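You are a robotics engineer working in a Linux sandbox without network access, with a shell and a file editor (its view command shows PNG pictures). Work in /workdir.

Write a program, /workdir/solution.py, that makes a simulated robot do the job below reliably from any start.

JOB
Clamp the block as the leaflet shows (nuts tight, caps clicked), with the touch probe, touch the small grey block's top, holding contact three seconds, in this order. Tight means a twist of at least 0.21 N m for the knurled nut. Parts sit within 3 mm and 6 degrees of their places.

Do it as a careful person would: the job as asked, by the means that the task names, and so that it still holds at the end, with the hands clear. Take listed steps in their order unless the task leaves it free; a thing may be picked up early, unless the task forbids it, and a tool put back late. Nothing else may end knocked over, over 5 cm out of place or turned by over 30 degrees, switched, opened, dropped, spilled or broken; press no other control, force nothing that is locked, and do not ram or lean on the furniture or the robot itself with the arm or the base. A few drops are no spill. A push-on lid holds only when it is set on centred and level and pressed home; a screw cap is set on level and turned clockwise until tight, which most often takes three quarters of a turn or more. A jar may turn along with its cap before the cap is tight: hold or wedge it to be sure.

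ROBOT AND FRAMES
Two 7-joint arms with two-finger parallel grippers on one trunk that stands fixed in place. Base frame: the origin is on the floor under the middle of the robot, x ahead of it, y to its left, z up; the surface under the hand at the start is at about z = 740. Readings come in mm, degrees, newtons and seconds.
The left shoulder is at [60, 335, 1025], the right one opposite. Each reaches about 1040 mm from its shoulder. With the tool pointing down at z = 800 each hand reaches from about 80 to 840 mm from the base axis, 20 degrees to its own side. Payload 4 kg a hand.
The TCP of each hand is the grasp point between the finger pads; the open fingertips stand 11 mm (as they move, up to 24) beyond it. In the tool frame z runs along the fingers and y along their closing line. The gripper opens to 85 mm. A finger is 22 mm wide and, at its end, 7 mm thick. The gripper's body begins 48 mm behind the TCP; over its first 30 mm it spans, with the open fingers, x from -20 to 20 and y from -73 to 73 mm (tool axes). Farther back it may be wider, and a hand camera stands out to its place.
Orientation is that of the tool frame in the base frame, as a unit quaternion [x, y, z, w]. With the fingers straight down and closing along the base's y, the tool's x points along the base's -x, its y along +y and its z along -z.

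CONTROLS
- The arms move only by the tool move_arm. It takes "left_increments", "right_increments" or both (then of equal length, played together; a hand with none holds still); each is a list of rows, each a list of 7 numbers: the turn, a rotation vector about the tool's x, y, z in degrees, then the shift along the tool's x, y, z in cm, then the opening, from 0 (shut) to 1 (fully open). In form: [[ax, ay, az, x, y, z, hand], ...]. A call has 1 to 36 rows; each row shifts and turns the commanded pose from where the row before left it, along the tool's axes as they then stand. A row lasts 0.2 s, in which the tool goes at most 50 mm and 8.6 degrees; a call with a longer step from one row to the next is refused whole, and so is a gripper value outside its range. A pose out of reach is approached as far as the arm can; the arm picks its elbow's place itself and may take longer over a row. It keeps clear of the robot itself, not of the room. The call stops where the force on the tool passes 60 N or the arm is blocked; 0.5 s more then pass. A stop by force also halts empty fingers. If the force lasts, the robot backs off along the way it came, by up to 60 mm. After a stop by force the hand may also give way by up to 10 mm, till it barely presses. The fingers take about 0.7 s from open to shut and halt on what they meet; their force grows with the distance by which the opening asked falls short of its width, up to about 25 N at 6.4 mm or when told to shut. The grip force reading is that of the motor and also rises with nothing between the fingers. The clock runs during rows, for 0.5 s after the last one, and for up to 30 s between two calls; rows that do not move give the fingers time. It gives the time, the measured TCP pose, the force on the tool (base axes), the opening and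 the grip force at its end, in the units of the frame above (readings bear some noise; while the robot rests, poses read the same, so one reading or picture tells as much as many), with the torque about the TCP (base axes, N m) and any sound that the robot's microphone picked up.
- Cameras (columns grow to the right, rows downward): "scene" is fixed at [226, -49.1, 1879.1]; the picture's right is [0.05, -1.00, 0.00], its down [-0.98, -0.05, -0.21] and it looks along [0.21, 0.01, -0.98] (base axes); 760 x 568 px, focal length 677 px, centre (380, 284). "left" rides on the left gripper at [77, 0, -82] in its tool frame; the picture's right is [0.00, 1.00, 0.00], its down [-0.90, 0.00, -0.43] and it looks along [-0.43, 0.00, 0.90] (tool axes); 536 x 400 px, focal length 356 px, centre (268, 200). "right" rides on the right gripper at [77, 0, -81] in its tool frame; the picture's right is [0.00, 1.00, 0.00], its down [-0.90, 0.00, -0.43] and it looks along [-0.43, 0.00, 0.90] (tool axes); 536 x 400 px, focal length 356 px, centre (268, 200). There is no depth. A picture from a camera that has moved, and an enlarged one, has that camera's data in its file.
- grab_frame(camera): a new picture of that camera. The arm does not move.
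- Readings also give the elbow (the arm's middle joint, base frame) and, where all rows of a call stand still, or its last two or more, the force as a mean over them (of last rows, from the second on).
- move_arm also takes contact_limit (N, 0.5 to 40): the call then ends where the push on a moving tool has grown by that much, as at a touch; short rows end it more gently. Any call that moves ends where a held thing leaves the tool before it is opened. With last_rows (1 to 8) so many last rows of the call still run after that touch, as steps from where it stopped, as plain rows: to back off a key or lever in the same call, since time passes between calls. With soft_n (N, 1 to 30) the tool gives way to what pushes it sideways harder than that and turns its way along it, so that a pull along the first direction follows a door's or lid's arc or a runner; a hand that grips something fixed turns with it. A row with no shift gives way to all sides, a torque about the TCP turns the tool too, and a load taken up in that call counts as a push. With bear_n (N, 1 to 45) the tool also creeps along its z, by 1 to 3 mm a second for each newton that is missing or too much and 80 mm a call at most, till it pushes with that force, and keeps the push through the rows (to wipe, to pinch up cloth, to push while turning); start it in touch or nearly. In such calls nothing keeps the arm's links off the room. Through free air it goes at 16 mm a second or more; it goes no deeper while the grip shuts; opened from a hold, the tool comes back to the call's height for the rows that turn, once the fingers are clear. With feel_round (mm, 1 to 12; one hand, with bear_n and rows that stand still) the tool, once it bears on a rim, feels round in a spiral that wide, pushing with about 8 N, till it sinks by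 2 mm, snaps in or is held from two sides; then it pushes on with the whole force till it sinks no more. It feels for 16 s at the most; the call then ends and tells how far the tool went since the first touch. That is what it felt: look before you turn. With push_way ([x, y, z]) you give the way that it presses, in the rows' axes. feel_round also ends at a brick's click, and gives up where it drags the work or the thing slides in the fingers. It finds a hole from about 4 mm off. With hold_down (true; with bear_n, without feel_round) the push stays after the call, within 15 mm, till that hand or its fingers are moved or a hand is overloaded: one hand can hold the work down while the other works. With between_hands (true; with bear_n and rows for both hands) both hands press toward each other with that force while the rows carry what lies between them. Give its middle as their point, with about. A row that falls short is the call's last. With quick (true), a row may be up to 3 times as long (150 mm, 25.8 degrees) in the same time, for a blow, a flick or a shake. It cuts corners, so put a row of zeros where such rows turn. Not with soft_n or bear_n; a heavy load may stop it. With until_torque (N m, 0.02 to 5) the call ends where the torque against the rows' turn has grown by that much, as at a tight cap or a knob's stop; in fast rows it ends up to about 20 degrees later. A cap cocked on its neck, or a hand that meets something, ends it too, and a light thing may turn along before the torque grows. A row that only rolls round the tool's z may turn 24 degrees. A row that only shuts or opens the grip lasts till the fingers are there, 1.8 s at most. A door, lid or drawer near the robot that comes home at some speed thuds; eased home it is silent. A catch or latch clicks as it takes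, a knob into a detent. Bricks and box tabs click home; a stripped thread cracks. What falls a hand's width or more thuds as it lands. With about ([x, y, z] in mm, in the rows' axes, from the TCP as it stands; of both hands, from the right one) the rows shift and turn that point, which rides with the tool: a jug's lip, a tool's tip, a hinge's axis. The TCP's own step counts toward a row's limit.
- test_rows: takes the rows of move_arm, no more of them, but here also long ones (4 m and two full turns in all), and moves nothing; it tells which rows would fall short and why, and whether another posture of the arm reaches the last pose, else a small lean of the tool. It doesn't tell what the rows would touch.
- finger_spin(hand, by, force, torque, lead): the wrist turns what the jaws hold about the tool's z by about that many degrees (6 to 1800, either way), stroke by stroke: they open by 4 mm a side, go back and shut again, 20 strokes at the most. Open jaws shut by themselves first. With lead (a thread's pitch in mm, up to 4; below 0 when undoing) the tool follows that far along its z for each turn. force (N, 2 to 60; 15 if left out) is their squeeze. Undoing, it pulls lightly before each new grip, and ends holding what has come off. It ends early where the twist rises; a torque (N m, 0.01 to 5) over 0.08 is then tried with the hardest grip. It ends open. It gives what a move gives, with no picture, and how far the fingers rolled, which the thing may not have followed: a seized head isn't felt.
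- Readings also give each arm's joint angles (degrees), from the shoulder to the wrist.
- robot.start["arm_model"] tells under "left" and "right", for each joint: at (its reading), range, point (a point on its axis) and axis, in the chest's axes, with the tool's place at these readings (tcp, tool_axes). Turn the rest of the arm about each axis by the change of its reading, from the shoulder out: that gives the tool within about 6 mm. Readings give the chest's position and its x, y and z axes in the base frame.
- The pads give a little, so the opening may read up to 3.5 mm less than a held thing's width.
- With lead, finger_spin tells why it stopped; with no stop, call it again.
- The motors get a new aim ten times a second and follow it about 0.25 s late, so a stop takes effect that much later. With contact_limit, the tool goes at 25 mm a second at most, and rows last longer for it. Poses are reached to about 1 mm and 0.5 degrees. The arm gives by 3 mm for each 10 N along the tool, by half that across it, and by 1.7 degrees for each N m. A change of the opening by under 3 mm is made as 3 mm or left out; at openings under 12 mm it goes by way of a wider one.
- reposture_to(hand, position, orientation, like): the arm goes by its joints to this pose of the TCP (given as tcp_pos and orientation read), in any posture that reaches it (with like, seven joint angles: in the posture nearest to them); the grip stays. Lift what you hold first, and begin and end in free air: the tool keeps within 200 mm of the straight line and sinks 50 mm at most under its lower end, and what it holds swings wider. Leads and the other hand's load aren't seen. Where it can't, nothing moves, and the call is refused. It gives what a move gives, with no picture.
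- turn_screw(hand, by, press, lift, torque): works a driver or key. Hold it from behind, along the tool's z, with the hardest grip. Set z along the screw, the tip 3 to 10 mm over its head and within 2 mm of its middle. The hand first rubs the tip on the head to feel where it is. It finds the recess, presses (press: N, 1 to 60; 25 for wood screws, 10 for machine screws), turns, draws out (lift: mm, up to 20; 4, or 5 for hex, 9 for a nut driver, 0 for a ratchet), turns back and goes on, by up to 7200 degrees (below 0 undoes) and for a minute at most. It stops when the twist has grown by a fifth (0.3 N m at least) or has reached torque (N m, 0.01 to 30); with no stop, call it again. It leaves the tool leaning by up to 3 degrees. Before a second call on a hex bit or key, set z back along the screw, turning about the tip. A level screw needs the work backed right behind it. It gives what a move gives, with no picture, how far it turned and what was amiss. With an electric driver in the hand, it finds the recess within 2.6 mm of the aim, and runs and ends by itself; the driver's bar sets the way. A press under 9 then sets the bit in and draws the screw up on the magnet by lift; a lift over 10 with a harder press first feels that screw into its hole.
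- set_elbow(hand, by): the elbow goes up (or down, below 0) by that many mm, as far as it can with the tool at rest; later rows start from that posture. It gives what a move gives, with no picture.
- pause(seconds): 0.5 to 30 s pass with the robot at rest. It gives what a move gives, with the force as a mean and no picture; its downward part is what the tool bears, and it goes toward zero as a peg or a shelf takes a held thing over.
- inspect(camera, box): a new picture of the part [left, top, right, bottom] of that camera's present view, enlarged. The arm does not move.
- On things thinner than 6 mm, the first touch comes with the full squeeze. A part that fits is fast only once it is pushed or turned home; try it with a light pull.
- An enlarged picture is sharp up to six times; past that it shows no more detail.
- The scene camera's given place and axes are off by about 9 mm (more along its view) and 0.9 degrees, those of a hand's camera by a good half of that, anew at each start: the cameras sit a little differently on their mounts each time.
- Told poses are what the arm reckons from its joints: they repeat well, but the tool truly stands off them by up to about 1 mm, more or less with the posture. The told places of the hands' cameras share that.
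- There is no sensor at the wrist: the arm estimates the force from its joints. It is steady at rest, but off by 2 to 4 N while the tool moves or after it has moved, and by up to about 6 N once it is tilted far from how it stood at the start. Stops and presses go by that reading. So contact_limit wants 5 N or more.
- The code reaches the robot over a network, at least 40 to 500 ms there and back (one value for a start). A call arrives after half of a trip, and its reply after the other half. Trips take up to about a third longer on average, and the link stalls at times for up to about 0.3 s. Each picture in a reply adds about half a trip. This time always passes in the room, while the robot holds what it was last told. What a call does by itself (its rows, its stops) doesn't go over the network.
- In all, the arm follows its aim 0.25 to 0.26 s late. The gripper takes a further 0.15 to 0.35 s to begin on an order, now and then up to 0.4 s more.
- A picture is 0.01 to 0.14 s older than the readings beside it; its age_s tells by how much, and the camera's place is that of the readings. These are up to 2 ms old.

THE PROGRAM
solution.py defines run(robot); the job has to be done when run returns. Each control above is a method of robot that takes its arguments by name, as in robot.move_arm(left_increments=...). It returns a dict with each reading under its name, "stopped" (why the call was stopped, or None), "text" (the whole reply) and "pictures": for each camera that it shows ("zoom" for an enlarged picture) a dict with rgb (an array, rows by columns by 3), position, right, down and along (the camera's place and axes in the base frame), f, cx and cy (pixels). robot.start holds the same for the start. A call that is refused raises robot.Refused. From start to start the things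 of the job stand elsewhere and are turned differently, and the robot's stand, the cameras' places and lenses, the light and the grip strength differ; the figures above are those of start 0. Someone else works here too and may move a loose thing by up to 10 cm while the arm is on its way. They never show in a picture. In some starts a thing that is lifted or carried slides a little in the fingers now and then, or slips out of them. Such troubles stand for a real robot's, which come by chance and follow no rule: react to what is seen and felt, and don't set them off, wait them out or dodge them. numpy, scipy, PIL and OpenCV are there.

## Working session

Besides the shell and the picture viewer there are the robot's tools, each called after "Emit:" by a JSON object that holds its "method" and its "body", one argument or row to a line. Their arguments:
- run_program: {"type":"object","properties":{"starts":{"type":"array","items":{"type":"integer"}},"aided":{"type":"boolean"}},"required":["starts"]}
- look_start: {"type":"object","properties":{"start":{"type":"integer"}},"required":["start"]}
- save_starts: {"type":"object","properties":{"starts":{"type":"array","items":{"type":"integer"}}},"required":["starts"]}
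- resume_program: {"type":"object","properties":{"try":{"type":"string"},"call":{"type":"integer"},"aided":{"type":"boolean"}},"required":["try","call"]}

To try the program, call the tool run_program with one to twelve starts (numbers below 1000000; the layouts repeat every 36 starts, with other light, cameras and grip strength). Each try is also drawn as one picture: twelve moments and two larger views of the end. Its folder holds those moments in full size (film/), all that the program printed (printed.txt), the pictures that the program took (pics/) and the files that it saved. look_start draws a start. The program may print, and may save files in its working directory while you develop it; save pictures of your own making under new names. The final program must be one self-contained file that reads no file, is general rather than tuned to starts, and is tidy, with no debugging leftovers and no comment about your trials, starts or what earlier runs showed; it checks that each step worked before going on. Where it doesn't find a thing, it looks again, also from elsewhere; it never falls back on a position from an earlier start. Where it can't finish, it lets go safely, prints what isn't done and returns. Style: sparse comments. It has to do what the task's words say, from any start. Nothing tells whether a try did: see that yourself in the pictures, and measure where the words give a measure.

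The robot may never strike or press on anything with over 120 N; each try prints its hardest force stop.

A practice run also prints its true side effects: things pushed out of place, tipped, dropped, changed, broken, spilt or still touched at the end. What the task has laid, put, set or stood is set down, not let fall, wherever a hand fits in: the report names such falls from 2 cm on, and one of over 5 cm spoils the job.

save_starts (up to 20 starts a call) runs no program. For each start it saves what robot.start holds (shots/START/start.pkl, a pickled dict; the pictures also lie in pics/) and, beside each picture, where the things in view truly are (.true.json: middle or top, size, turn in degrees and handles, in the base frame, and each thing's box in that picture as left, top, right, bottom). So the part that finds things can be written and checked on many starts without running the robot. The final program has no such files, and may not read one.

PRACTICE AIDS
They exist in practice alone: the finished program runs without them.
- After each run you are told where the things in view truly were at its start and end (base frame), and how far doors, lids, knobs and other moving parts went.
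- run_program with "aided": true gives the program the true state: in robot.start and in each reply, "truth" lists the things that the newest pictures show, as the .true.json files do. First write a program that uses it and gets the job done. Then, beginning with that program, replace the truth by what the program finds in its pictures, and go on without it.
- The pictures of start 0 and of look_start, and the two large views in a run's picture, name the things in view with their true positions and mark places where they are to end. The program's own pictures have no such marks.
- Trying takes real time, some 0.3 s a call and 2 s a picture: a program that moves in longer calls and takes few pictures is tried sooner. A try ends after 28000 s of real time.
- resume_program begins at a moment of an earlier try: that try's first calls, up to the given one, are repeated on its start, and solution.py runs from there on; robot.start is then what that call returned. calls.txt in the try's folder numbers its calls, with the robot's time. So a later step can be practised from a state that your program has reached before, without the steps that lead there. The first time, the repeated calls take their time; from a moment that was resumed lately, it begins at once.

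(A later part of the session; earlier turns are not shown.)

```bash
cd /workdir; cat src/a_geom.py src/b_shapes.py
```

```text
"""Builds the clamping fixture from its leaflet, then touches the block with the probe.

Lengths are in mm and angles in degrees. A pose is a 4 x 4 matrix in the base frame.
"""
import itertools
from functools import cached_property, lru_cache

import cv2
import numpy as np
from scipy import ndimage
from scipy.optimize import least_squares
from scipy.spatial import ConvexHull
from scipy.spatial.transform import Rotation

X, Y, Z = np.eye(3)
SIDES = ("left", "right")


def unit(v):
    return v / max(np.linalg.norm(v), 1e-12)


def turn(axis, degrees):
    x, y, z = unit(np.asarray(axis, float))
    k = np.array([[0, -z, y], [z, 0, -x], [-y, x, 0]])
    a = np.radians(degrees)
    return np.eye(3) + np.sin(a) * k + (1 - np.cos(a)) * k @ k


def from_rotvec(degrees):
    return turn(degrees, np.linalg.norm(degrees))


def to_rotvec(rot):
    v = np.array([rot[2, 1] - rot[1, 2], rot[0, 2] - rot[2, 0], rot[1, 0] - rot[0, 1]]) / 2
    cos = (np.trace(rot) - 1) / 2
    if cos < -0.9:
        return Rotation.from_matrix(rot).as_rotvec(degrees=True)
    return unit(v) * np.degrees(np.arctan2(np.linalg.norm(v), cos))


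def angle(a, b):
    return np.degrees(np.arccos(np.clip(unit(a) @ unit(b), -1, 1)))


def swing(a, b):
    """The shortest rotation that takes direction a to direction b."""
    axis = np.cross(a, b)
    if np.linalg.norm(axis) < 1e-9:
        axis = np.cross(a, X if abs(unit(a)[0]) < 0.9 else Y)
    return turn(axis, angle(a, b))


def pose(position=(0, 0, 0), rot=np.eye(3)):
    m = np.eye(4)
    m[:3, :3], m[:3, 3] = rot, position
    return m


def inverse(m):
    return pose(-m[:3, :3].T @ m[:3, 3], m[:3, :3].T)


def apply(m, points):
    return np.asarray(points, float) @ m[:3, :3].T + m[:3, 3]


def shifted(m, by):
    return pose(m[:3, 3] + by, m[:3, :3])


def nudge(six):
    return pose(six[:3], from_rotvec(np.asarray(six[3:6])))


def blend(a, b, share):
    rot = from_rotvec(share * to_rotvec(b[:3, :3] @ a[:3, :3].T)) @ a[:3, :3]
    return pose(a[:3, 3] + share * (b[:3, 3] - a[:3, 3]), rot)


def apart(a, b):
    return np.linalg.norm(a[:3, 3] - b[:3, 3]), np.linalg.norm(to_rotvec(a[:3, :3] @ b[:3, :3].T))


def heading(v):
    return np.degrees(np.arctan2(v[1], v[0]))


def wrap(degrees, period=360):
    return (degrees + period / 2) % period - period / 2


def circle(count):
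    a = np.arange(count) * 2 * np.pi / count
    return np.c_[np.cos(a), np.sin(a), np.zeros(count)]


def downward(yaw):
    """Fingers straight down; yaw is the heading of the side that carries the camera."""
    return turn(Z, yaw) @ np.diag([1.0, -1.0, -1.0])



# ---------------------------------------------------------------- shapes

class Piece:
    """A convex solid of one colour."""

    def __init__(self, colour, corners):
        self.colour, self.corners = colour, corners
        self.hull = ConvexHull(corners)
        self.planes = np.unique(self.hull.equations.round(5), axis=0)

    def edge_samples(self, spacing):
        """Rows of point, direction, the normals on both sides and length."""
        rows = []
        for i, neighbours in enumerate(self.hull.neighbors):
            for k, j in enumerate(neighbours):
                one, other = self.hull.equations[[i, j], :3]
                if j > i and one @ other < 0.9999:
                    a, b = self.corners[np.delete(self.hull.simplices[i], k)]
                    length = np.linalg.norm(b - a)
                    count = max(1, round(length / spacing))
                    rows += [np.r_[a + (b - a) * (n + 0.5) / count, (b - a) / length, one, other, length / count]
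                             for n in range(count)]
        return np.array(rows)

    def face_samples(self, spacing):
        """Rows of point and normal, spread evenly over the surface."""
        a, b, c = self.corners[self.hull.simplices].transpose(1, 0, 2)
        total = np.cumsum(np.linalg.norm(np.cross(b - a, c - a), axis=1) / 2)
        face = np.searchsorted(total, np.arange(spacing ** 2 / 2, total[-1], spacing ** 2))
        shares = np.arange(1, len(face) + 1)[:, None] * [0.7549, 0.5698] % 1
        shares = np.where(shares.sum(1, keepdims=True) > 1, 1 - shares, shares)
        points = a[face] + shares[:, :1] * (b - a)[face] + shares[:, 1:] * (c - a)[face]
        return np.c_[points, self.hull.equations[face, :3]]

    def blocks(self, points, eye):
        """Which of the lines from points to eye pass through the piece."""
        outside = points @ self.planes[:, :3].T + self.planes[:, 3] + 0.02
        rate = (eye - points) @ self.planes[:, :3].T + 1e-9
        share = -outside / rate
        return np.where(rate < 0, share, 0).max(1) < np.where(rate > 0, share, 1).min(1)


def lathe(colour, *profile, at=(0, 0, 0), sides=24):
    """A round piece from pairs of height and radius."""
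    return Piece(colour, np.concatenate([circle(sides) * radius + Z * z + at for z, radius in profile]))


def box(colour, x, y, z):
    return Piece(colour, np.array(list(itertools.product(x, y, z)), float))


def prism(colour, section, y):
    """A piece whose section in x and z is drawn out along y."""
    return Piece(colour, np.array([(x, side, z) for x, z in section for side in y], float))


def mouth(z, radius, at=(0, 0, 0)):
    """The opening of a bore, as a film on the face at height z."""
    return lathe(None, (z - 0.06, radius), (z + 0.06, radius), at=at, sides=16)


class Shape:
    """A kind of thing, as it stands when it is assembled; turns is its symmetry about z (0 if round)."""

    def __init__(self, name, pieces, turns=0, spacing=3.0):
        self.name, self.pieces, self.turns, self.spacing = name, pieces, turns, spacing
        self.solids = [piece for piece in pieces if piece.colour]
        self.corners = np.concatenate([piece.corners for piece in self.solids])
        self.middle = (self.corners.min(0) + self.corners.max(0)) / 2
        self.radius = np.linalg.norm(self.corners - self.middle, axis=1).max()
        self.height = self.corners[:, 2].max()
        self.colours = list(dict.fromkeys(piece.colour for piece in self.solids))

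    @cached_property
    def edges(self):
        return np.concatenate([piece.edge_samples(self.spacing) for piece in self.pieces])

    @cached_property
    def faces(self):
        rows = [piece.face_samples(1.3 * self.spacing) for piece in self.solids]
        return np.concatenate([np.c_[r, np.full(len(r), self.colours.index(piece.colour))]
                               for r, piece in zip(rows, self.solids)])

    def distance(self, points):
        """About how far points are outside the shape; below 0 inside."""
        return np.min([(points @ piece.planes[:, :3].T + piece.planes[:, 3]).max(1) for piece in self.solids], 0)

    def blocks(self, points, eye):
        return np.any([piece.blocks(points, eye) for piece in self.pieces], 0)

    def seen_from(self, eye):
        """The edge samples that an eye sees, each with a weight, and the face samples."""
        sight = eye - self.edges[:, :3]
        one, other = self.edges[:, 6:9], self.edges[:, 9:12]
        fronts = (np.sum(sight * one, 1) > 0).astype(int) + (np.sum(sight * other, 1) > 0)
        bend = 1 - np.sum(one * other, 1)
        edges = np.c_[self.edges, np.where(fronts == 1, 1, np.minimum(bend, 0.8))]
        edges = edges[((fronts == 1) | ((fronts == 2) & (bend > 0.2))) & (edges[:, 12] > 0.3)]
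        faces = self.faces[np.sum((eye - self.faces[:, :3]) * self.faces[:, 3:6], 1) > 0]
        if len(self.pieces) > 1:
            clear = ~self.blocks(np.r_[edges[:, :3], faces[:, :3]], eye)
            edges, faces = edges[clear[:len(edges)]], faces[clear[len(edges):]]
        return edges, faces

    @lru_cache(maxsize=20000)
    def seen_along(self, direction):
        """As seen_from, for a rounded direction."""
        return self.seen_from(self.middle + 400 * unit(np.array(direction) + [0.01, 0.02, 0.03]))


class Thing:
    """A shape at a pose; match (up to 1) and score tell how well the pictures bear it out."""

    def __init__(self, shape, where):
        self.shape, self.pose, self.match, self.score = shape, where, 1.0, 0.0

    @cached_property
    def middle(self):
        return apply(self.pose, self.shape.middle)

    @property
    def corners(self):
        return apply(self.pose, self.shape.corners)

    @property
    def tilt(self):
        return angle(self.pose[:3, 2], Z)

    def distance(self, point):
        return self.shape.distance(apply(inverse(self.pose), point)[None])[0]

    def blocks(self, points, eye):
        back = inverse(self.pose)
        return self.shape.blocks(apply(back, points), apply(back, eye))


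BENCH_Z = 740.0
PLATE_THICKNESS = 18.0
PITCH = 35.0
HOLE_RADIUS = 5.3
HOLES = np.array([(i * PITCH, j * PITCH, 0) for i in range(-2, 3) for j in range(-3, 4) if (i, abs(j)) != (0, 2)])
STUD_HEIGHT = 58.0
STEM_LENGTH = 15.0
RACK_HOLES = [(-73, y, 0) for y in (-69, -23, 23, 69)] + [(-27, y, 0) for y in (-69, -23)]
RACK_PEGS = [(21, y, 0) for y in (-69, -23, 23, 69)] + [(-27, y, 0) for y in (23, 69)]

PLATE = Shape("fixture plate", [box("steel", (-90, 90), (-125, 125), (-PLATE_THICKNESS, 0)),
                                box("steel", (-12, 12), (-147, 147), (-PLATE_THICKNESS, -10))], 2, 12)
HOLE = Shape("hole", [lathe("black", (-0.1, HOLE_RADIUS), (0, HOLE_RADIUS), sides=12)])
STUD = Shape("stud", [lathe("steel", (0, 4), (STUD_HEIGHT - 0.9, 4), (STUD_HEIGHT, 3.1), sides=16)], 0, 4)
RACK = Shape("parts rack", [box("grey", (-88, 88), (-86, 86), (0, 18))]
             + [mouth(18, HOLE_RADIUS, at) for at in RACK_HOLES], 1, 12)
PEG = Shape("peg", [lathe("steel", (0, 3.5), (16, 3.5), sides=8)])
BOSS = Shape("boss", [lathe("steel", (0, 7.5), (7, 7.5), sides=12)])
RAILS = Shape("rail rack", [box("grey", (-72, 72), (-64, 64), (0, 4))]
              + [box("grey", (-68, 68), (y - 3.5, y + 3.5), (4, 12)) for y in (-20, 20)], 2, 10)
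HOLDER = Shape("probe holder", [lathe("grey", (0, 30), (6.5, 30)), lathe("grey", (6.5, 19), (54, 19)), mouth(54, 14)], 0, 7)

PIN = Shape("locating pin", [lathe("black", (0, 4), (1.1, 5), (STEM_LENGTH, 5)),
                             lathe("black", (STEM_LENGTH, 8), (35, 8), (41, 6))])
POST = Shape("heel post", [lathe("red", (0, 3.7), (1.3, 5), (STEM_LENGTH, 5)),
                           lathe("red", (STEM_LENGTH, 9), (15.5, 9.5), (26.2, 9.5), (26.7, 9))])
BUSH = Shape("brass bush", [lathe("brass", (0, 8.3), (0.5, 8.8), (10.9, 8.8), (11.4, 8.3)), mouth(0, 5), mouth(11.4, 5)])
WASHER = Shape("washer", [lathe("steel", (0, 10.9), (0.4, 11.3), (3.6, 11.3), (4, 10.9)), mouth(0, 5), mouth(4, 5)])
NUT = Shape("knurled nut", [lathe("black", (0, 8.7), (6, 8.7)), lathe("black", (6, 15.2), (15.4, 15.2), (16, 14.6)),
                            mouth(0, 5.1), mouth(16, 5.1)], 0, 4)
CAP = Shape("spatter cap", [lathe("yellow", (0, 8), (13, 8), (16, 5)), mouth(0, 6)])
STRAP = Shape("strap clamp", [prism("blue", [(-46, 0), (-46, 11.8), (14, 11.8), (32, 3.8), (32, 0)], (-11, 11)),
                              mouth(0, 4.9), mouth(11.8, 4.9)], 1, 5)
COPPER = Shape("copper plate", [box("copper", (-60, 60), (-26, 26), (0, 6))], 2, 7)
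BLOCK = Shape("grey block", [box("grey", (-60, 60), (-25.8, 25.8), (0, 6)), box("grey", (-20, 20), (-10, 10), (6, 40)),
                             box("grey", (-13.4, 13.4), (-7.3, 7.3), (40, 54)), box("grey", (-20, 20), (-10, 10), (54, 62))], 2, 7)
PROBE = Shape("touch probe", [lathe("copper", (0, 1.8), (24.5, 12), (30, 12)), lathe("black", (30, 12.7), (98, 12.7)),
                              box("yellow", (-12.6, 12.6), (-16.6, 16.6), (98, 122.4))], 2, 6)
```

```bash
cd /workdir; cat src/c_view.py src/c_zrelief.py src/d_plate.py
```

```text
# ---------------------------------------------------------------- pictures

HUES = {"red": (6, 18, 0.3), "copper": (44, 16, 0.22), "gold": (77, 15, 0.25), "blue": (232, 35, 0.2)}


def ramp(values, low, high):
    return np.clip((values - low) / (high - low), 0, 1)


def mat_tone(rgb):
    """The logarithm of the green mat's colour in a picture, which sets white balance and exposure."""
    tone = np.log(cv2.blur(np.asarray(rgb, np.float32), (7, 7)) + 4).reshape(-1, 3)
    green = tone[:, 1] - (tone[:, 0] + tone[:, 2]) / 2
    likely = tone[(green > 0.06) & (green < 0.2) & (tone[:, 0] - tone[:, 1] < -0.02) & (tone[:, 1] > 4)]
    return np.median(likely if len(likely) else tone, 0)


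class View:
    """A picture with its camera; fix (on the mount) and shift (in the room) correct the told camera.

    free is 0 where the picture shows the hand or a thing that is already known, and plain is 1 where it shows
    the furniture.
    """

    def __init__(self, picture, fix=np.eye(4), shift=np.zeros(3), mat=None):
        self.rgb = np.ascontiguousarray(picture["rgb"], np.uint8)
        axes = np.array([picture["right"], picture["down"], picture["along"]], float).T
        u, _, vt = np.linalg.svd(axes)
        self.told = pose(picture["position"], u @ vt)
        self.f = float(picture["f"])
        self.centre = np.array([picture["cx"], picture["cy"]], float) - 0.5
        self.size = np.array(self.rgb.shape[1::-1])
        self.free = np.ones(self.rgb.shape[:2], np.float32)
        self.plain = np.zeros(self.rgb.shape[:2], np.float32)
        self.softness = 0.7 if self.f < 500 else 1.0
        self.mat = mat
        self.correct(fix, shift)

    def correct(self, fix, shift=np.zeros(3)):
        self.pose = shifted(self.told @ fix, shift)
        self.eye = self.pose[:3, 3]

    def resampled(self, factor, corner, size):
        move = np.array([[factor, 0, -corner[0]], [0, factor, -corner[1]]])
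        rgb = self.rgb if factor > 0.8 else cv2.GaussianBlur(self.rgb, (0, 0), 0.4 / factor)
        right, down, along = self.pose[:3, :3].T
        cx, cy = self.centre * factor - corner + 0.5
        part = View(dict(rgb=cv2.warpAffine(rgb, move, size, borderMode=cv2.BORDER_REPLICATE), position=self.eye,
                         right=right, down=down, along=along, f=self.f * factor, cx=cx, cy=cy), mat=self.mat)
        part.free, part.plain = (cv2.warpAffine(mask, move, size) for mask in (self.free, self.plain))
        part.softness = max(0.7, self.softness * factor)
        return part

    def halved(self):
        return self.resampled(0.5, np.zeros(2), self.size // 2)

    def around(self, point, radius, scale=np.inf):
        """The part of the picture round a point, with at most scale pixels to the mm."""
        factor = min(1.0, scale / self.scale(point))
        half = 1.25 * radius * self.scale(point) * factor + 5
        low = np.floor(np.clip(self.project(point) * factor - half, -4, self.size * factor - 4))
        high = np.ceil(np.clip(self.project(point) * factor + half, low + 8, self.size * factor + 4))
        return self.resampled(factor, low, (high - low).astype(int))

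    def project(self, points):
        local = (np.asarray(points, float) - self.eye) @ self.pose[:3, :3]
        return self.centre + self.f * local[..., :2] / np.maximum(local[..., 2:], 1.0)

    def ray(self, pixels):
        flat = (np.asarray(pixels, float) - self.centre) / self.f
        return np.concatenate([flat, np.ones_like(flat[..., :1])], -1) @ self.pose[:3, :3].T

    def at_height(self, pixels, z):
        rays = self.ray(pixels)
        return self.eye + rays * (z - self.eye[2]) / rays[..., 2:]

    def scale(self, points):
        return self.f / np.maximum((points - self.eye) @ self.pose[:3, 2], 1.0)

    def sample(self, pixels, image):
        grid = np.asarray(pixels, np.float32)
        if grid.size == 0:
            return np.zeros(grid.shape[:-1] + image.shape[2:], np.float32)
        values = cv2.remap(image, grid if grid.ndim == 3 else grid.reshape(1, -1, 2), None, cv2.INTER_LINEAR)
        return values.reshape(grid.shape[:-1] + image.shape[2:])

    def shows(self, pixels):
        return self.sample(pixels, self.free) > 0.99

    def level(self, image, grid, z):
        """An image laid out on a grid at height z."""
        axes = np.c_[Y * grid.step, X * grid.step, np.r_[grid.low, z] - self.eye]
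        lens = np.array([[self.f, 0, self.centre[0]], [0, self.f, self.centre[1]], [0, 0, 1]])
        return cv2.warpPerspective(image, lens @ self.pose[:3, :3].T @ axes, grid.shape[::-1],
                                   flags=cv2.INTER_LINEAR | cv2.WARP_INVERSE_MAP)

    def outline(self, things, grow=0):
        """A mask of the things' silhouettes."""
        mask = np.zeros(self.free.shape, np.uint8)
        for thing in things:
            for piece in thing.shape.solids:
                corners = apply(thing.pose, piece.corners)
                if self.scale(corners).min() < self.f / 5:
                    pixels = np.clip(self.project(corners), -3000, 3000)
                    cv2.fillConvexPoly(mask, cv2.convexHull(np.round(pixels * 8).astype(np.int32)), 1, shift=3)
        return cv2.dilate(mask, disc(grow).astype(np.uint8)) > 0

    @cached_property
    def light(self):
        return cv2.transform(self.rgb.astype(np.float32), np.full((1, 3), 1 / 3))

    @cached_property
    def contrast(self):
        """Lightness and two hues, weighted so that a step in any of them counts alike."""
        mix = np.array([[1 / 3, 1 / 3, 1 / 3], [1, -1, 0], [0, -1, 1]], np.float32)
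        return cv2.transform(cv2.GaussianBlur(cv2.log(self.rgb + np.float32(25)), (0, 0), 0.6), mix)

    def edge_ways(self, blur):
        """Cosine and sine of twice each pixel's edge direction, near 0 where there is no edge."""
        dx, dy = (cv2.Sobel(self.contrast, -1, *order, scale=1 / 8) for order in ((1, 0), (0, 1)))
        xx, yy, xy = (cv2.GaussianBlur(cv2.transform(a * b, np.ones((1, 3))), (0, 0), blur)
                      for a, b in ((dx, dx), (dy, dy), (dx, dy)))
        return np.array([xx - yy, 2 * xy]) / (xx + yy + 0.05 ** 2)

    @cached_property
    def tones(self):
        """Lightness against the mat; redness, yellowness and vividness against neutral grey; hue; greenness."""
        logs = cv2.split(cv2.log(cv2.GaussianBlur(self.rgb + np.float32(4), (0, 0), 0.7)))
        r, g, b = (channel - float(mat) for channel, mat in zip(logs, self.mat))
        red, yellow = r - g - 0.11, g - b + 0.10
        vivid, hue = cv2.cartToPolar(red, yellow, angleInDegrees=True)
        return (r + g + b) / 3, red, yellow, vivid, hue, ramp(yellow - red, 0.05, 0.15) * ramp(red, 0.0, -0.05)

    def likeness(self, colour):
        """How well each pixel fits a named colour, from 0 to 1."""
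        light, red, yellow, vivid, hue, green = self.tones
        if colour in HUES:
            middle, width, least = HUES[colour]
            return ramp(np.abs(wrap(hue - middle)), 1.3 * width, 0.6 * width) * ramp(vivid, 0.7 * least, 1.2 * least)
        if colour in ("brass", "yellow"):
            pure = ramp(vivid + 0.55 * light, 0.68, 0.92)
            return self.likeness("gold") * (0.35 + 0.65 * (pure if colour == "yellow" else 1 - pure))
        pale = ramp(vivid, 0.3, 0.2)
        if colour == "black":
            return ramp(vivid, 0.45, 0.3) * np.maximum(ramp(light, -0.75, -1.15), (1 - green) * ramp(light, -0.1, -0.3))
        if colour == "grey":
            return pale * np.maximum((1 - green) * ramp(light, 0.45, 0.25), ramp(light, -0.6, -0.9))
        if colour == "steel":
            return pale * (1 - green) * ramp(light, -0.45, 0.1)
        if colour == "paper":
            return pale * ramp(yellow, 0.02, 0.06) * ramp(red, -0.04, 0.0) * ramp(light, -0.1, 0.05)
        wood = ramp(np.abs(hue - 56), 16, 10) * ramp(vivid, 0.25, 0.35) * ramp(light, 0.4, 0.2)
        return np.maximum(green * ramp(vivid, 0.35, 0.25) * ramp(light, -1.0, -0.7), wood)

    def evidence(self, colour):
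        """From 1 where a thing of this colour shows to -1 where none can be."""
        return (self.likeness(colour) * (2 - self.plain * (colour in ("black", "grey"))) - 1) * self.free


def disc(radius):
    n = int(np.ceil(radius))
    y, x = np.mgrid[-n:n + 1, -n:n + 1]
    return (np.hypot(x, y) <= radius).astype(np.float32)


class Grid:
    """A level raster over the bench; rows run along x and columns along y."""

    def __init__(self, low, high, step):
        self.low, self.step = np.array(low, float), step
        self.shape = tuple(np.ceil((np.array(high) - self.low) / step).astype(int))

    def points(self, z):
        cells = np.stack(np.indices(self.shape), -1)
        return np.concatenate([self.low + cells * self.step, np.full(self.shape + (1,), z)], -1)

    def cell(self, xy):
        return (np.asarray(xy)[..., :2] - self.low) / self.step

    def place(self, cell):
        return self.low + np.asarray(cell) * self.step


class Relief:
    """The height of the highest thing over each cell of a grid."""

    def __init__(self, things, grid):
        self.grid, self.heights = grid, np.full(grid.shape, BENCH_Z, np.float32)
        for thing in things:
            for piece in thing.shape.solids:
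                self.add(piece, thing.pose)

    def add(self, piece, where):
        corners = apply(where, piece.corners)
        cells = self.grid.cell(corners)
        low = np.maximum(np.floor(cells.min(0)).astype(int), 0)
        high = np.minimum(np.ceil(cells.max(0)).astype(int) + 1, self.grid.shape)
        if np.any(high <= low):
            return
        inside = np.zeros(high - low, np.uint8)
        cv2.fillConvexPoly(inside, cv2.convexHull(np.round((cells - low)[:, ::-1] * 16).astype(np.int32)), 1, shift=4)
        x, y = (self.grid.low[k] + np.arange(low[k], high[k]) * self.grid.step for k in (0, 1))
        top = np.full(inside.shape, corners[:, 2].max())
        for a, b, c, d in piece.planes @ inverse(where):
            if c > 0.15:
                top = np.minimum(top, (-d - a * x[:, None] - b * y) / c)
        patch = self.heights[low[0]:high[0], low[1]:high[1]]
        np.maximum(patch, top, out=patch, where=inside > 0)

    def drill(self, holes):
        for hole in holes:
            column, row = np.round(self.grid.cell(hole[:3, 3])[::-1] * 16).astype(int)
            cv2.circle(self.heights, (column, row), int(16 * HOLE_RADIUS / self.grid.step), BENCH_Z, -1, shift=4)
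        return self

    def grown(self, by):
        """The relief widened and raised by so many mm; below 0 it is only narrowed."""
        other = Relief([], self.grid)
        kernel = disc(abs(by) / self.grid.step + 0.3).astype(np.uint8)
        other.heights = cv2.dilate(self.heights, kernel) + by if by > 0 else cv2.erode(self.heights, kernel)
        return other

    def above(self, points):
        """How far the lowest of the points is above the relief."""
        cells = np.clip(np.round(self.grid.cell(points)).astype(int), 0, np.array(self.grid.shape) - 1)
        return (points[..., 2] - self.heights[cells[..., 0], cells[..., 1]]).min(-1)

    def under(self, thing):
        """How far a thing would have to sink to rest on the relief."""
        return self.above(apply(thing.pose, thing.shape.edges[:, :3]))

# ---------------------------------------------------------------- the fixture plate

def dark_spots(view, grid, z):
    """How much each cell of a level grid looks like a hole, from 0 to 1."""
    light = np.log(view.level(view.light, grid, z) + 8)
    wide, core = disc(8 / grid.step).astype(np.uint8), disc(3 / grid.step)
    depth = cv2.filter2D(cv2.morphologyEx(light, cv2.MORPH_CLOSE, wide) - light, -1, core / core.sum())
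    return np.clip(depth, 0, 0.6) / 0.6 * cv2.erode(view.level(view.free, grid, z), wide)


def find_plate(view):
    """The plate's pose from the lattice of its holes, and the share of holes that agree."""
    z = BENCH_Z + PLATE_THICKNESS
    grid = Grid((200, -500), (950, 600), 2.0)
    dark = dark_spots(view, grid, z)
    dark = (dark + cv2.dilate(dark, np.ones((3, 3), np.uint8))) / 2
    between = np.array([(i * PITCH, j * PITCH, 0) for i in np.arange(-1.5, 2) for j in np.arange(-2.5, 3)])
    n = int(130 / grid.step)
    best = (-1, None)
    for yaw in np.arange(-30, 30.1, 1.5):
        lattice = np.zeros((2 * n + 1, 2 * n + 1), np.float32)
        for spots, weight in ((HOLES, 1), (between, -1)):
            cells = np.round(spots @ turn(Z, yaw).T / grid.step).astype(int) + n
            lattice[cells[:, 0], cells[:, 1]] = weight / len(HOLES)
        score = cv2.filter2D(dark, -1, lattice, borderType=cv2.BORDER_CONSTANT)
        cell = np.unravel_index(score.argmax(), score.shape)
        if score[cell] > best[0]:
            best = (score[cell], pose([*grid.place(cell), z], turn(Z, yaw)))
    return best[1], best[0]


def snap_to_lattice(view, plate):
    """The plate's pose moved by less than half a pitch so that it meets the holes of this view."""
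    grid = Grid(plate[:2, 3] - 160, plate[:2, 3] + 160, 1.0)
    dark = dark_spots(view, grid, plate[2, 3])
    moves = np.array([(i, j, 0) for i in range(-16, 17) for j in range(-16, 17)])
    best = (-1, plate)
    for yaw in (0, -1, 1, -2, 2):
        guess = plate @ pose(rot=turn(Z, yaw))
        cells = np.round(grid.cell(apply(guess, HOLES) + moves[:, None])).astype(int)
        score = dark[cells[..., 0], cells[..., 1]].sum(1)
        if score.max() > best[0] + 0.1:
            best = (score.max(), shifted(guess, moves[score > score.max() - 0.2].mean(0)))
    return best[1]


def hole_pixel(view, centre):
    """Where the rim of the hole near centre is in the picture, or None if it is covered."""
    spokes, radii = circle(24), np.arange(2.0, 9.01, 0.125)
    for _ in range(3):
        pixels = view.project(centre + spokes[:, None] * radii[:, None])
        if not view.shows(pixels).all():
            return None
        profile = view.sample(pixels, view.light)
        slope = ndimage.gaussian_filter1d(profile, 5 / max(view.scale(centre), 1), axis=1, order=1)
        weight = np.maximum(slope - 0.6 * slope.max(1, keepdims=True), 0) + 1e-9
        rim = weight @ radii / weight.sum(1)
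        fit = np.linalg.lstsq(np.c_[spokes[:, :2], np.ones(24)], rim, rcond=None)[0]
        centre = centre + [fit[0], fit[1], 0]
    rough = np.abs(rim - np.c_[spokes[:, :2], np.ones(24)] @ fit).max()
    if rough > 0.6 or abs(fit[2] - HOLE_RADIUS) > 0.8 or profile[:, :8].mean() > 0.75 * profile[:, -8:].mean():
        return None
    return view.project(centre)


def plate_holes(view, plate):
    found = [(hole, hole_pixel(view, apply(plate, hole))) for hole in HOLES]
    found = [(hole, pixel) for hole, pixel in found if pixel is not None]
    return np.array([f[0] for f in found]).reshape(-1, 3), np.array([f[1] for f in found]).reshape(-1, 2)


def calibrate(views, plate):
    """The camera's correction on its mount and the plate's pose, from views of the plate's holes."""
    state = np.r_[np.zeros(6), plate[:3, 3], heading(plate[:3, 0])]
    for first in (True, False):
        seen = []
        for view in views:
            view.correct(nudge(state[:6]))
            guess = pose(state[6:9], turn(Z, state[9]))
            holes, pixels = plate_holes(view, snap_to_lattice(view, guess) if first else guess)
            if len(holes) >= 6:
                seen.append((view, holes, pixels))
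        if len(seen) < 4:
            return None

        def residuals(x):
            fix, where, out = nudge(x[:6]), pose(x[6:9], turn(Z, x[9])), [0.02 * x[:3]]
            for view, holes, pixels in seen:
                view.correct(fix)
                out.append(((view.project(apply(where, holes)) - pixels) / view.scale(x[6:9])).ravel())
            return np.concatenate(out)
        result = least_squares(residuals, state, loss="soft_l1", f_scale=0.4)
        state = result.x
    if np.std(result.fun) > 0.7:
        return None
    return nudge(state[:6]), pose(state[6:9], turn(Z, state[9]))
```

```bash
cd /workdir; cat src/e_fit.py src/g_hand.py src/h_arm.py
```

```text
# ---------------------------------------------------------------- fitting shapes to pictures

LOOSE = (20, 20, 20, 30, 30, 30)
LEVEL = (20, 20, 20, 0, 0, 30)
STANDING = (20, 20, 0.03, 0, 0, 30)
SURE = 0.5


def edge_lines(view, where, edges):
    """Points, pixels, picture normals and lengths as seen, of edge samples."""
    points = apply(where, edges[:, :3])
    pixels = view.project(points)
    along = view.project(points + 0.1 * edges[:, 3:6] @ where[:3, :3].T) - pixels
    size = np.linalg.norm(along, axis=1) + 1e-9
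    normals = along[:, ::-1] * [1, -1] / size[:, None]
    return points, pixels, normals, edges[:, 12] * size * 10 / view.scale(points)


def unhidden(points, view, others):
    clear = view.shows(view.project(points))
    if others and len(points):
        centre = points.mean(0)
        sight, spread = unit(centre - view.eye), np.linalg.norm(points - centre, axis=1).max()
        middles = np.array([other.middle for other in others]) - view.eye
        for other, off in zip(others, np.linalg.norm(np.cross(middles, sight), axis=1)):
            if off < other.shape.radius + spread:
                clear &= ~other.blocks(points - 0.7 * sight, view.eye)
    return clear


def edge_offsets(view, pixels, normals, reach, soft):
    """For each edge sample, how many pixels along its normal the picture's edge lies, and its strength."""
    step = max(0.5, reach / 12)
    span = np.arange(-np.ceil(reach / step) - 3, np.ceil(reach / step) + 4) * step
    profile = view.sample(pixels[:, None] + normals[:, None] * span[:, None], view.contrast)
    slope = ndimage.gaussian_filter1d(profile, max(1.0, soft / step), axis=1, order=1)
    strength = np.linalg.norm(slope, axis=2) * max(step, soft)
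    inner = strength[:, 1:-1]
    peaks = (inner >= strength[:, :-2]) & (inner > strength[:, 2:])
    worth = peaks * inner * np.exp(-(span[1:-1] / reach) ** 2)
    at, rows = worth.argmax(1) + 1, np.arange(len(pixels))
    before, top, after = strength[rows, at - 1], strength[rows, at], strength[rows, at + 1]
    shift = np.clip(0.5 * (before - after) / np.minimum(before - 2 * top + after, -1e-6), -0.5, 0.5)
    return span[at] + shift * step, top * peaks[rows, at - 1]


def refine(thing, views, others=(), reaches=(3, 2, 1.2, 0.7, 0.5), slack=LOOSE, axes=np.eye(3)):
    """The pose that lays the thing's edges on those of the pictures.

    slack tells how far its middle may go along the given axes and how far it may turn about them.
    """
    shape, where, moved = thing.shape, thing.pose, np.zeros(6)
    prior = 1 / np.maximum(slack, 1e-3) ** 2
    views = [view.around(thing.middle, shape.radius + 8) for view in views]
    for reach in reaches:
        middle, rows = apply(where, shape.middle), []
        for view in views:
            edges = shape.seen_from(apply(inverse(where), view.eye))[0]
            points, pixels, normals, lengths = edge_lines(view, where, edges)
            scale = view.scale(middle)
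            offsets, strength = edge_offsets(view, pixels, normals, max(2.0, reach * scale), view.softness)
            planes = np.c_[normals, np.sum(normals * (view.centre - pixels), 1) / view.f] @ view.pose[:3, :3].T
            error = 0.1 + 0.5 / scale
            weights = unhidden(points, view, others) * lengths * edges[:, 13] / shape.spacing / (1 + (0.03 / (strength + 1e-6)) ** 2)
            rows.append(np.c_[planes @ axes, np.radians(np.cross(points - middle, planes)) @ axes,
                              offsets / view.scale(points), weights / error ** 2,
                              np.full(len(points), max(0.4 * reach, 0.6 / scale))])
        rows = np.concatenate(rows)
        jacobian, offsets, weights, tolerance = rows[:, :6], *rows[:, 6:].T
        step = np.zeros(6)
        for widen in (2, 1.4, 1, 1):
            trust = weights / (1 + ((offsets - jacobian @ step) / (widen * tolerance)) ** 2) ** 2 / 4
            step = np.linalg.solve(jacobian.T * trust @ jacobian + np.diag(prior),
                                   jacobian.T @ (trust * offsets) - prior * moved)
        moved += step
        where = pose(middle + axes @ step[:3], from_rotvec(axes @ step[3:])) @ shifted(where, -middle)
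    return Thing(shape, where)


class Witness:
    """One picture's evidence for a shape near a point, with edges blurred for a search in steps of that many mm."""

    WAYS = np.array([[np.cos(a), np.sin(a)] for a in np.arange(8) * np.pi / 4], np.float32)

    def __init__(self, view, shape, point, reach, step=0.0):
        self.shape, self.rough = shape, step > 0
        self.view = view = view.around(point, shape.radius + reach, 2.4 / step if step else min(2.0, 90 / shape.radius))
        ways = view.edge_ways(max(0.7, 0.7 * step * view.scale(point)))
        edges = (np.tensordot(self.WAYS, ways, 1) - np.float32(0.3)) * view.free
        layers = np.concatenate([edges, [view.evidence(colour) for colour in shape.colours], [view.free]])
        self.margin = int(2 * reach * view.scale(point)) + 2
        self.layers = np.pad(layers, [(0, 0)] + [(2 * self.margin,) * 2] * 2)

    def template(self, where, others=()):
        """For the shape at where: its middle, and the layers, places and weights of its samples."""
        view, shape = self.view, self.shape
        middle = apply(where, shape.middle)
        sight = unit(view.eye - middle) @ where[:3, :3]
        edges, faces = (shape.seen_along(tuple(np.round(sight * 8))) if self.rough
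                        else shape.seen_from(apply(inverse(where), view.eye)))
        if others:
            edges, faces = (rows[unhidden(apply(where, rows[:, :3]), view, others)] for rows in (edges, faces))
        _, pixels, normals, lengths = edge_lines(view, where, edges)
        ways = np.round(np.arctan2(normals[:, 1], normals[:, 0]) * 8 / np.pi) % 8
        areas = np.maximum(faces[:, 3:6] @ sight, 0) * 2.5 * shape.spacing ** 2 / shape.radius
        pixels = np.concatenate([pixels, view.project(apply(where, faces[:, :3]))])
        pixels = np.round(np.clip(pixels, -self.margin, view.size + self.margin - 1)) + 2 * self.margin
        return (middle, np.concatenate([ways, 8 + faces[:, 6]]).astype(int), (pixels @ [1, self.layers.shape[2]]).astype(int),
                np.concatenate([lengths * edges[:, 13], areas]).astype(np.float32))

    def weigh(self, where, moves):
        """The evidence, in mm of edge, for the shape at where shifted by each of the moves."""
        middle, layers, places, weights = self.template(where)
        shifts = np.round(np.clip(self.view.project(middle + moves) - self.view.project(middle), -self.margin, self.margin))
        shifts, same = np.unique((shifts @ [1, self.layers.shape[2]]).astype(int), return_inverse=True)
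        return (self.layers.take(layers * self.layers[0].size + places + shifts[:, None]) @ weights)[same]

    def verdict(self, where, others):
        """The evidence for the shape at where, and the most there could be."""
        _, layers, places, weights = self.template(where, others)
        return (self.layers.take(layers * self.layers[0].size + places) @ weights,
                self.layers[-1].take(places) @ (weights * np.where(layers < 8, 0.7, 1)))


def best_views(views, point, radius, count):
    """The views that show most of the place round point, from ways as different as can be."""
    rim = point + radius * np.r_[circle(8), [[0, 0, 0]] * 4]
    worth = {view: view.shows(view.project(rim)).mean() * min(view.scale(point), 2) ** 0.5 for view in views}
    chosen = []
    while len(chosen) < count and worth and max(worth.values()) > 0.1:
        chosen.append(max(worth, key=worth.get))
        del worth[chosen[-1]]
        for view in worth:
            worth[view] *= min(1, 0.3 + angle(view.eye - point, chosen[-1].eye - point) / 30)
    return chosen


def judge(thing, witnesses, others=()):
    score, most = np.sum([witness.verdict(thing.pose, others) for witness in witnesses], 0)
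    thing.match, thing.score = score / (most + thing.shape.radius), score / len(witnesses)
    return thing


def scan(shape, views, point, rotations, spread, step):
    """For each rotation the best place for the shape's middle near point, the likeliest first."""
    witnesses = [Witness(view, shape, point, max(spread) + 2, step) for view in views]
    moves = np.array(list(itertools.product(*[np.arange(-(r // step), r // step + 1) * step for r in spread])))
    found = []
    for rot in rotations:
        where = pose(point - rot @ shape.middle, rot)
        score = sum(witness.weigh(where, moves) for witness in witnesses) / len(views)
        found.append(Thing(shape, shifted(where, moves[score.argmax()])))
        found[-1].score = score.max()
    return sorted(found, key=lambda thing: -thing.score)


def levelled(thing):
    """The thing turned about its middle so that its z is plumb."""
    up = Z if thing.tilt < 90 else -Z
    return Thing(thing.shape, pose(thing.middle, swing(thing.pose[:3, 2], up)) @ shifted(thing.pose, -thing.middle))


def polish(guesses, views, tries, ground, others=(), reach=4.0):
    """The best of some unlike guesses once they are refined; a thing is likelier to stand level and to rest on the ground."""
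    shape, fits = guesses[0].shape, []
    witnesses = [Witness(view, shape, guesses[0].middle, 16) for view in views]
    parts = [witness.view for witness in witnesses]
    reaches = np.array([1, 0.7, 0.5, 0.35, 0.25]) * reach

    def enter(thing, bonus):
        judge(thing, witnesses, others)
        credit = bonus - 0.04 * np.clip(abs(ground.under(thing)) - 1.5, 0, 8)
        thing.score += credit * abs(thing.score)
        thing.match += credit * abs(thing.match)
        fits.append(thing)
    for _ in range(tries):
        if guesses:
            guess = guesses[0]
            guesses = [other for other in guesses if turned(shape, other.pose, guess.pose) > 32]
            if abs(guess.pose[2, 2]) > 0.85:
                level = refine(levelled(guess), parts, others, reaches[:3], LEVEL)
                drop = ground.under(level)
                if abs(drop) < 9:
                    level = refine(Thing(shape, shifted(level.pose, -drop * Z)), parts, others, reaches[1:], STANDING)
                enter(level, 0.08)
            if abs(guess.pose[2, 2]) < 0.999 or shape.turns:
                enter(refine(guess, parts, others, reaches), 0.0)
    return max(fits, key=lambda thing: thing.score)


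def turned(shape, one, other):
    """The angle between two poses of a shape, its symmetries aside."""
    if shape.turns == 0:
        between = angle(one[:3, 2], other[:3, 2])
        return min(between, 180 - between) if shape in (BUSH, WASHER) else between
    return min(apart(one @ pose(rot=turn(Z, 360 * k / shape.turns)), other)[1] for k in range(shape.turns))


@lru_cache(maxsize=None)
def attitudes(shape):
    """Rotations from which a fit finds any way that the shape may lie."""
    if shape is PROBE:
        return [turn(Z, yaw) @ turn(Y, 90 + pitch) @ turn(Z, roll)
                for yaw in range(0, 360, 12) for pitch in (0, -15, 15) for roll in (0, 90)]
    if shape.turns:
        leans = [np.eye(3)] + [turn(axis, 13 * way) for axis in (X, Y) for way in (-1, 1)] * (shape in (BLOCK, STRAP))
        return [turn(Z, yaw) @ lean for yaw in range(0, 360 // shape.turns, 10) for lean in leans]
    rings = [(0, 1), (25, 8), (48, 14), (72, 20), (90, 24), (110, 16), (132, 12), (155, 8), (180, 1)]
    rings = rings[:{HOLDER: 1, BUSH: 5, WASHER: 3}.get(shape)]
    return [turn(Z, 360 * k / count) @ turn(Y, tilt) for tilt, count in rings for k in range(count)]


# ---------------------------------------------------------------- the gripper

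CAMERA_TILT = 25.55
MOUNT = pose((77.0, 0.0, -81.4), turn(Y, -CAMERA_TILT) @ turn(Z, 90))
FULL_GAP = 85.0
PAD_WIDTH = 22.0


def fingertip(gap):
    """How far the fingertips stand beyond the TCP at this opening."""
    return 24.4 - 57.15 + np.sqrt(57.15 ** 2 - (gap / 2 - 5.2) ** 2)


def finger_pieces(gap):
    tip, pieces = fingertip(gap), []
    pad = [(0, 0, 11), (7, 0, 11), (11, 7, 11), (13.5, 24, 11), (14, 38, 11), (0, 38, 11)]
    link = [(0, 37, 14), (15, 36, 14), (28, 43, 19.5), (33, 52, 19.5), (0, 50, 19.5)]
    for side in (-1, 1):
        for section, extra in ((pad, []), (link, [(max(65, 59 + gap / 6), -62, 19.5), (20, -62, 19.5)])):
            rows = [(gap / 2 + out, tip - back, half) for out, back, half in section] + extra
            pieces.append(Piece("black", np.array([(x * half, side * y, z) for y, z, half in rows for x in (-1, 1)])))
    return pieces


@lru_cache(maxsize=None)
def fingers(gap):
    return Shape("fingers", finger_pieces(gap), spacing=2.3)


HAND_BODY = Shape("hand", [
    box("black", (-20, 20), (-73, 73), (-85, -62)), box("black", (-20, 20), (-40, 40), (-105, -47)),
    box("black", (-57, -20), (-20, 20), (-118, -81)), lathe("black", (-150, 40), (-90, 40), sides=12),
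    prism("black", [(30, -118), (66, -93), (88, -81), (98, -103), (75, -118)], (-24, 24)),
    box("black", (30, 78), (-46, 46), (-168, -136)), lathe("black", (-340, 60), (-150, 50), sides=12)], spacing=7)


# ---------------------------------------------------------------- arms

JOINT_MARGIN = np.array([[20, 10, 20, 16, 20, 8, 14], [20, 10, 20, 6, 20, 8, 14]])


class Chain:
    """Forward and inverse kinematics of one arm."""

    def __init__(self, start, side):
        model = start["arm_model"][side]
        chest = pose(start["chest position"], np.array(start["chest axes"]).T)
        self.rest = np.array(model["at"])
        self.limits = np.array(model["range"])
        self.points = apply(chest, model["point"])
        self.axes = np.array([unit(chest[:3, :3] @ a) for a in model["axis"]])
        tool = Rotation.from_matrix(np.array(model["tool_axes"]).T).as_matrix()
        self.tool = chest @ pose(model["tcp"], tool)
        self.cross = np.array([np.cross(np.eye(3), a) for a in self.axes])
        self.square = self.cross @ self.cross
        self.hand_length = np.linalg.norm(self.tool[:3, 3] - self.points[5])
        self.reach = np.linalg.norm(self.points[3] - self.points[1]) + np.linalg.norm(self.points[5] - self.points[3])

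    def forward(self, joints):
        a = np.radians(joints - self.rest)[:, None, None]
        turns = np.eye(3) + np.sin(a) * self.cross + (1 - np.cos(a)) * self.square
        rot, shift, points, axes = np.eye(3), np.zeros(3), np.empty((7, 3)), np.empty((7, 3))
        for i, point in enumerate(self.points):
            points[i], axes[i] = rot @ point + shift, rot @ self.axes[i]
            rot = rot @ turns[i]
            shift = points[i] - rot @ point
        return pose(shift, rot) @ self.tool, points, axes

    def solve(self, target, joints, swivel=None):
        """Joint angles near the given ones that reach target, or None; swivel is the wish for joint 3."""
        joints = np.array(joints, float)
        for _ in range(40):
            tool, points, axes = self.forward(joints)
            error = np.r_[(target[:3, 3] - tool[:3, 3]) / 300, np.radians(to_rotvec(target[:3, :3] @ tool[:3, :3].T))]
            jacobian = np.r_[np.cross(axes, tool[:3, 3] - points).T / 300, axes.T]
            if swivel is not None:
                jacobian = np.r_[jacobian, [[0, 0, 0.1, 0, 0, 0, 0]]]
                error = np.r_[error, 0.1 * np.radians(swivel - joints[2])]
            if np.abs(error).max() < 1e-3:
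                return joints
            step = jacobian.T @ np.linalg.solve(jacobian @ jacobian.T + 2e-4 * np.eye(len(error)), error)
            joints += np.degrees(step) * min(1, 0.5 / np.abs(step).max())
        return None

    def comfortable(self, joints):
        return joints is not None and bool(np.all((joints > self.limits[:, 0] + JOINT_MARGIN[0])
                                                  & (joints < self.limits[:, 1] - JOINT_MARGIN[1])))

    def posture(self, target):
        """The elbow-up joint angles for target, or None where it is out of easy reach."""
        wrist = target[:3, 3] - self.hand_length * target[:3, 2] - self.points[1]
        if not 270 < np.linalg.norm(wrist) < self.reach:
            return None
        base = self.rest[0] + self.axes[0, 2] * wrap(heading(wrist) - heading(np.cross(self.axes[1], Z)))
        joints = self.solve(target, [wrap(base), 30, 0, 80, 0, 60, 0], swivel=0)
        if joints is None:
            return None
        joints = wrap(joints)
        if abs(joints[4]) > 90:
            joints[4:] = wrap(joints[4] + 180), -joints[5], wrap(joints[6] + 180)
        return joints if self.comfortable(joints) else None

    def follows(self, joints, poses):
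        """The joint angles after tracking poses from the given ones, or None."""
        for target in poses:
            joints = self.solve(target, joints)
            if joints is None or np.any((joints < self.limits[:, 0] + 4) | (joints > self.limits[:, 1] - 3)):
                return None
        return joints

    def elbow_lean(self, joints):
        """How far the elbow is swung out of the upright plane through shoulder and wrist."""
        points = self.forward(joints)[1]
        line = unit(points[5] - points[1])
        elbow = points[3] - points[1]
        return angle(elbow - (elbow @ line) * line, Z - line[2] * line)


def waypoints(start, targets, step, degrees):
    path = [start]
    for target in targets:
        origin = path[-1]
        distance, rotation = apart(origin, target)
        count = max(1, int(np.ceil(max(distance / step, rotation / degrees))))
        path += [blend(origin, target, (i + 1) / count) for i in range(count)]
    return path


def looking(point, distance, yaw=0.0, lean=0.0):
    """The tool pose whose camera sees point from that distance, leaning toward the heading yaw."""
    rot = turn(Z, yaw) @ turn(Y, lean - CAMERA_TILT) @ downward(0) @ MOUNT[:3, :3]
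    return pose(point - distance * rot[:, 2], rot) @ inverse(MOUNT)


class Arm:
    """One arm with its hand camera. Its poses are given in the frame that its pictures agree on."""

    def __init__(self, robot, side):
        self.robot, self.side = robot, side
        self.sign = 1 if side == "left" else -1
        self.chain = Chain(robot.start, side)
        self.lens = robot.start["pictures"][side]
        self.fix, self.shift, self.offsets = np.eye(4), np.zeros(3), []
        self.read(robot.start)
        self.told_aim = self.told.copy()
        self.opening = min(self.gap, FULL_GAP)
        self.settled = True

    def read(self, reply):
        def get(name):
            return np.array(reply[f"{self.side}_{name}"], float)
        self.reply = reply
        self.told = pose(get("tcp_pos"), Rotation.from_quat(get("orientation")).as_matrix())
        self.force, self.torque = get("contact_force"), get("ft_torque")
        self.gap, self.joints = float(get("finger_gap")), get("joint angles")
        return reply

    @property
    def offset(self):
        return self.shift + (np.mean(self.offsets[-30:], 0) if self.offsets else 0)

    @property
    def now(self):
        return shifted(self.told, self.offset)

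    @property
    def aim(self):
        return shifted(self.told_aim, self.offset)

    def resync(self):
        self.told_aim = self.told.copy()

    def on_track(self):
        distance, rotation = apart(self.told, self.told_aim)
        return distance < 2.5 and rotation < 0.9

    def glide(self, *targets, step=45.0, degrees=8.0, gap=None, rest=0, **options):
        """Moves in straight lines through targets; returns why it was stopped, or None."""
        if gap is not None:
            self.opening = float(np.clip(gap, 0, FULL_GAP))
        path = waypoints(self.aim, targets or [self.aim], step, degrees)
        path += [path[-1]] * rest
        steps = [inverse(a) @ b for a, b in zip(path, path[1:])]
        rows = [[*map(float, to_rotvec(m[:3, :3])), *map(float, m[:3, 3] / 10), self.opening / FULL_GAP] for m in steps]
        for first in range(0, len(rows), 36):
            reply = self.read(self.robot.move_arm(**{f"{self.side}_increments": rows[first:first + 36]}, **options))
            self.told_aim = shifted(path[min(first + 36, len(rows))], -self.offset)
            self.settled = rest > 0
            if reply["stopped"]:
                self.resync()
                return reply["stopped"]
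        return None

    def reposture(self, target):
        joints = self.chain.posture(target)
        if joints is None:
            return False
        told = shifted(target, -self.offset)
        try:
            self.read(self.robot.reposture_to(
                hand=self.side, position=told[:3, 3].tolist(), like=joints.tolist(),
                orientation=Rotation.from_matrix(told[:3, :3]).as_quat().tolist()))
        except self.robot.Refused:
            return False
        self.told_aim, self.settled = told, False
        if self.on_track():
            return True
        self.resync()
        return False

    def fly(self, target):
        """Goes to target through free air, by the joints where a straight line will not do."""
        joints = self.chain.follows(self.joints, waypoints(self.now, [target], 80, 20)[1:])
        if joints is not None and self.chain.elbow_lean(joints) < 25 and abs(joints[4]) < 110:
            if self.glide(target, rest=1) is None and self.on_track():
                return True
            self.resync()
        return self.reposture(target)

    def camera(self, tool=None):
        """A blank view from the hand's camera, for telling what would be seen where."""
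        told = shifted(self.now if tool is None else tool, -self.shift) @ MOUNT
        blank = dict(self.lens, position=told[:3, 3], right=told[:3, 0], down=told[:3, 1], along=told[:3, 2])
        return View(blank, self.fix, self.shift)

    def look(self, point=None, radius=0.0):
        """A picture from the hand's camera, enlarged round point if one is given."""
        if not self.settled:
            self.glide(rest=1)
        if point is None:
            picture = self.robot.grab_frame(camera=self.side)["pictures"][self.side]
        else:
            whole = self.camera()
            half = np.clip(radius * whole.scale(point) / whole.size[1], 1 / 12, 0.5) * whole.size
            middle = np.clip(whole.project(point), half, whole.size - half)
            box = [int(round(v)) for v in (*(middle - half), *(middle + half))]
            picture = self.robot.inspect(camera=self.side, box=box)["pictures"]["zoom"]
        view = View(picture, self.fix, self.shift)
        view.side, view.gap = self.side, self.gap
        self.offsets.append((view.told @ inverse(MOUNT))[:3, 3] - self.told[:3, 3])
        return view
```

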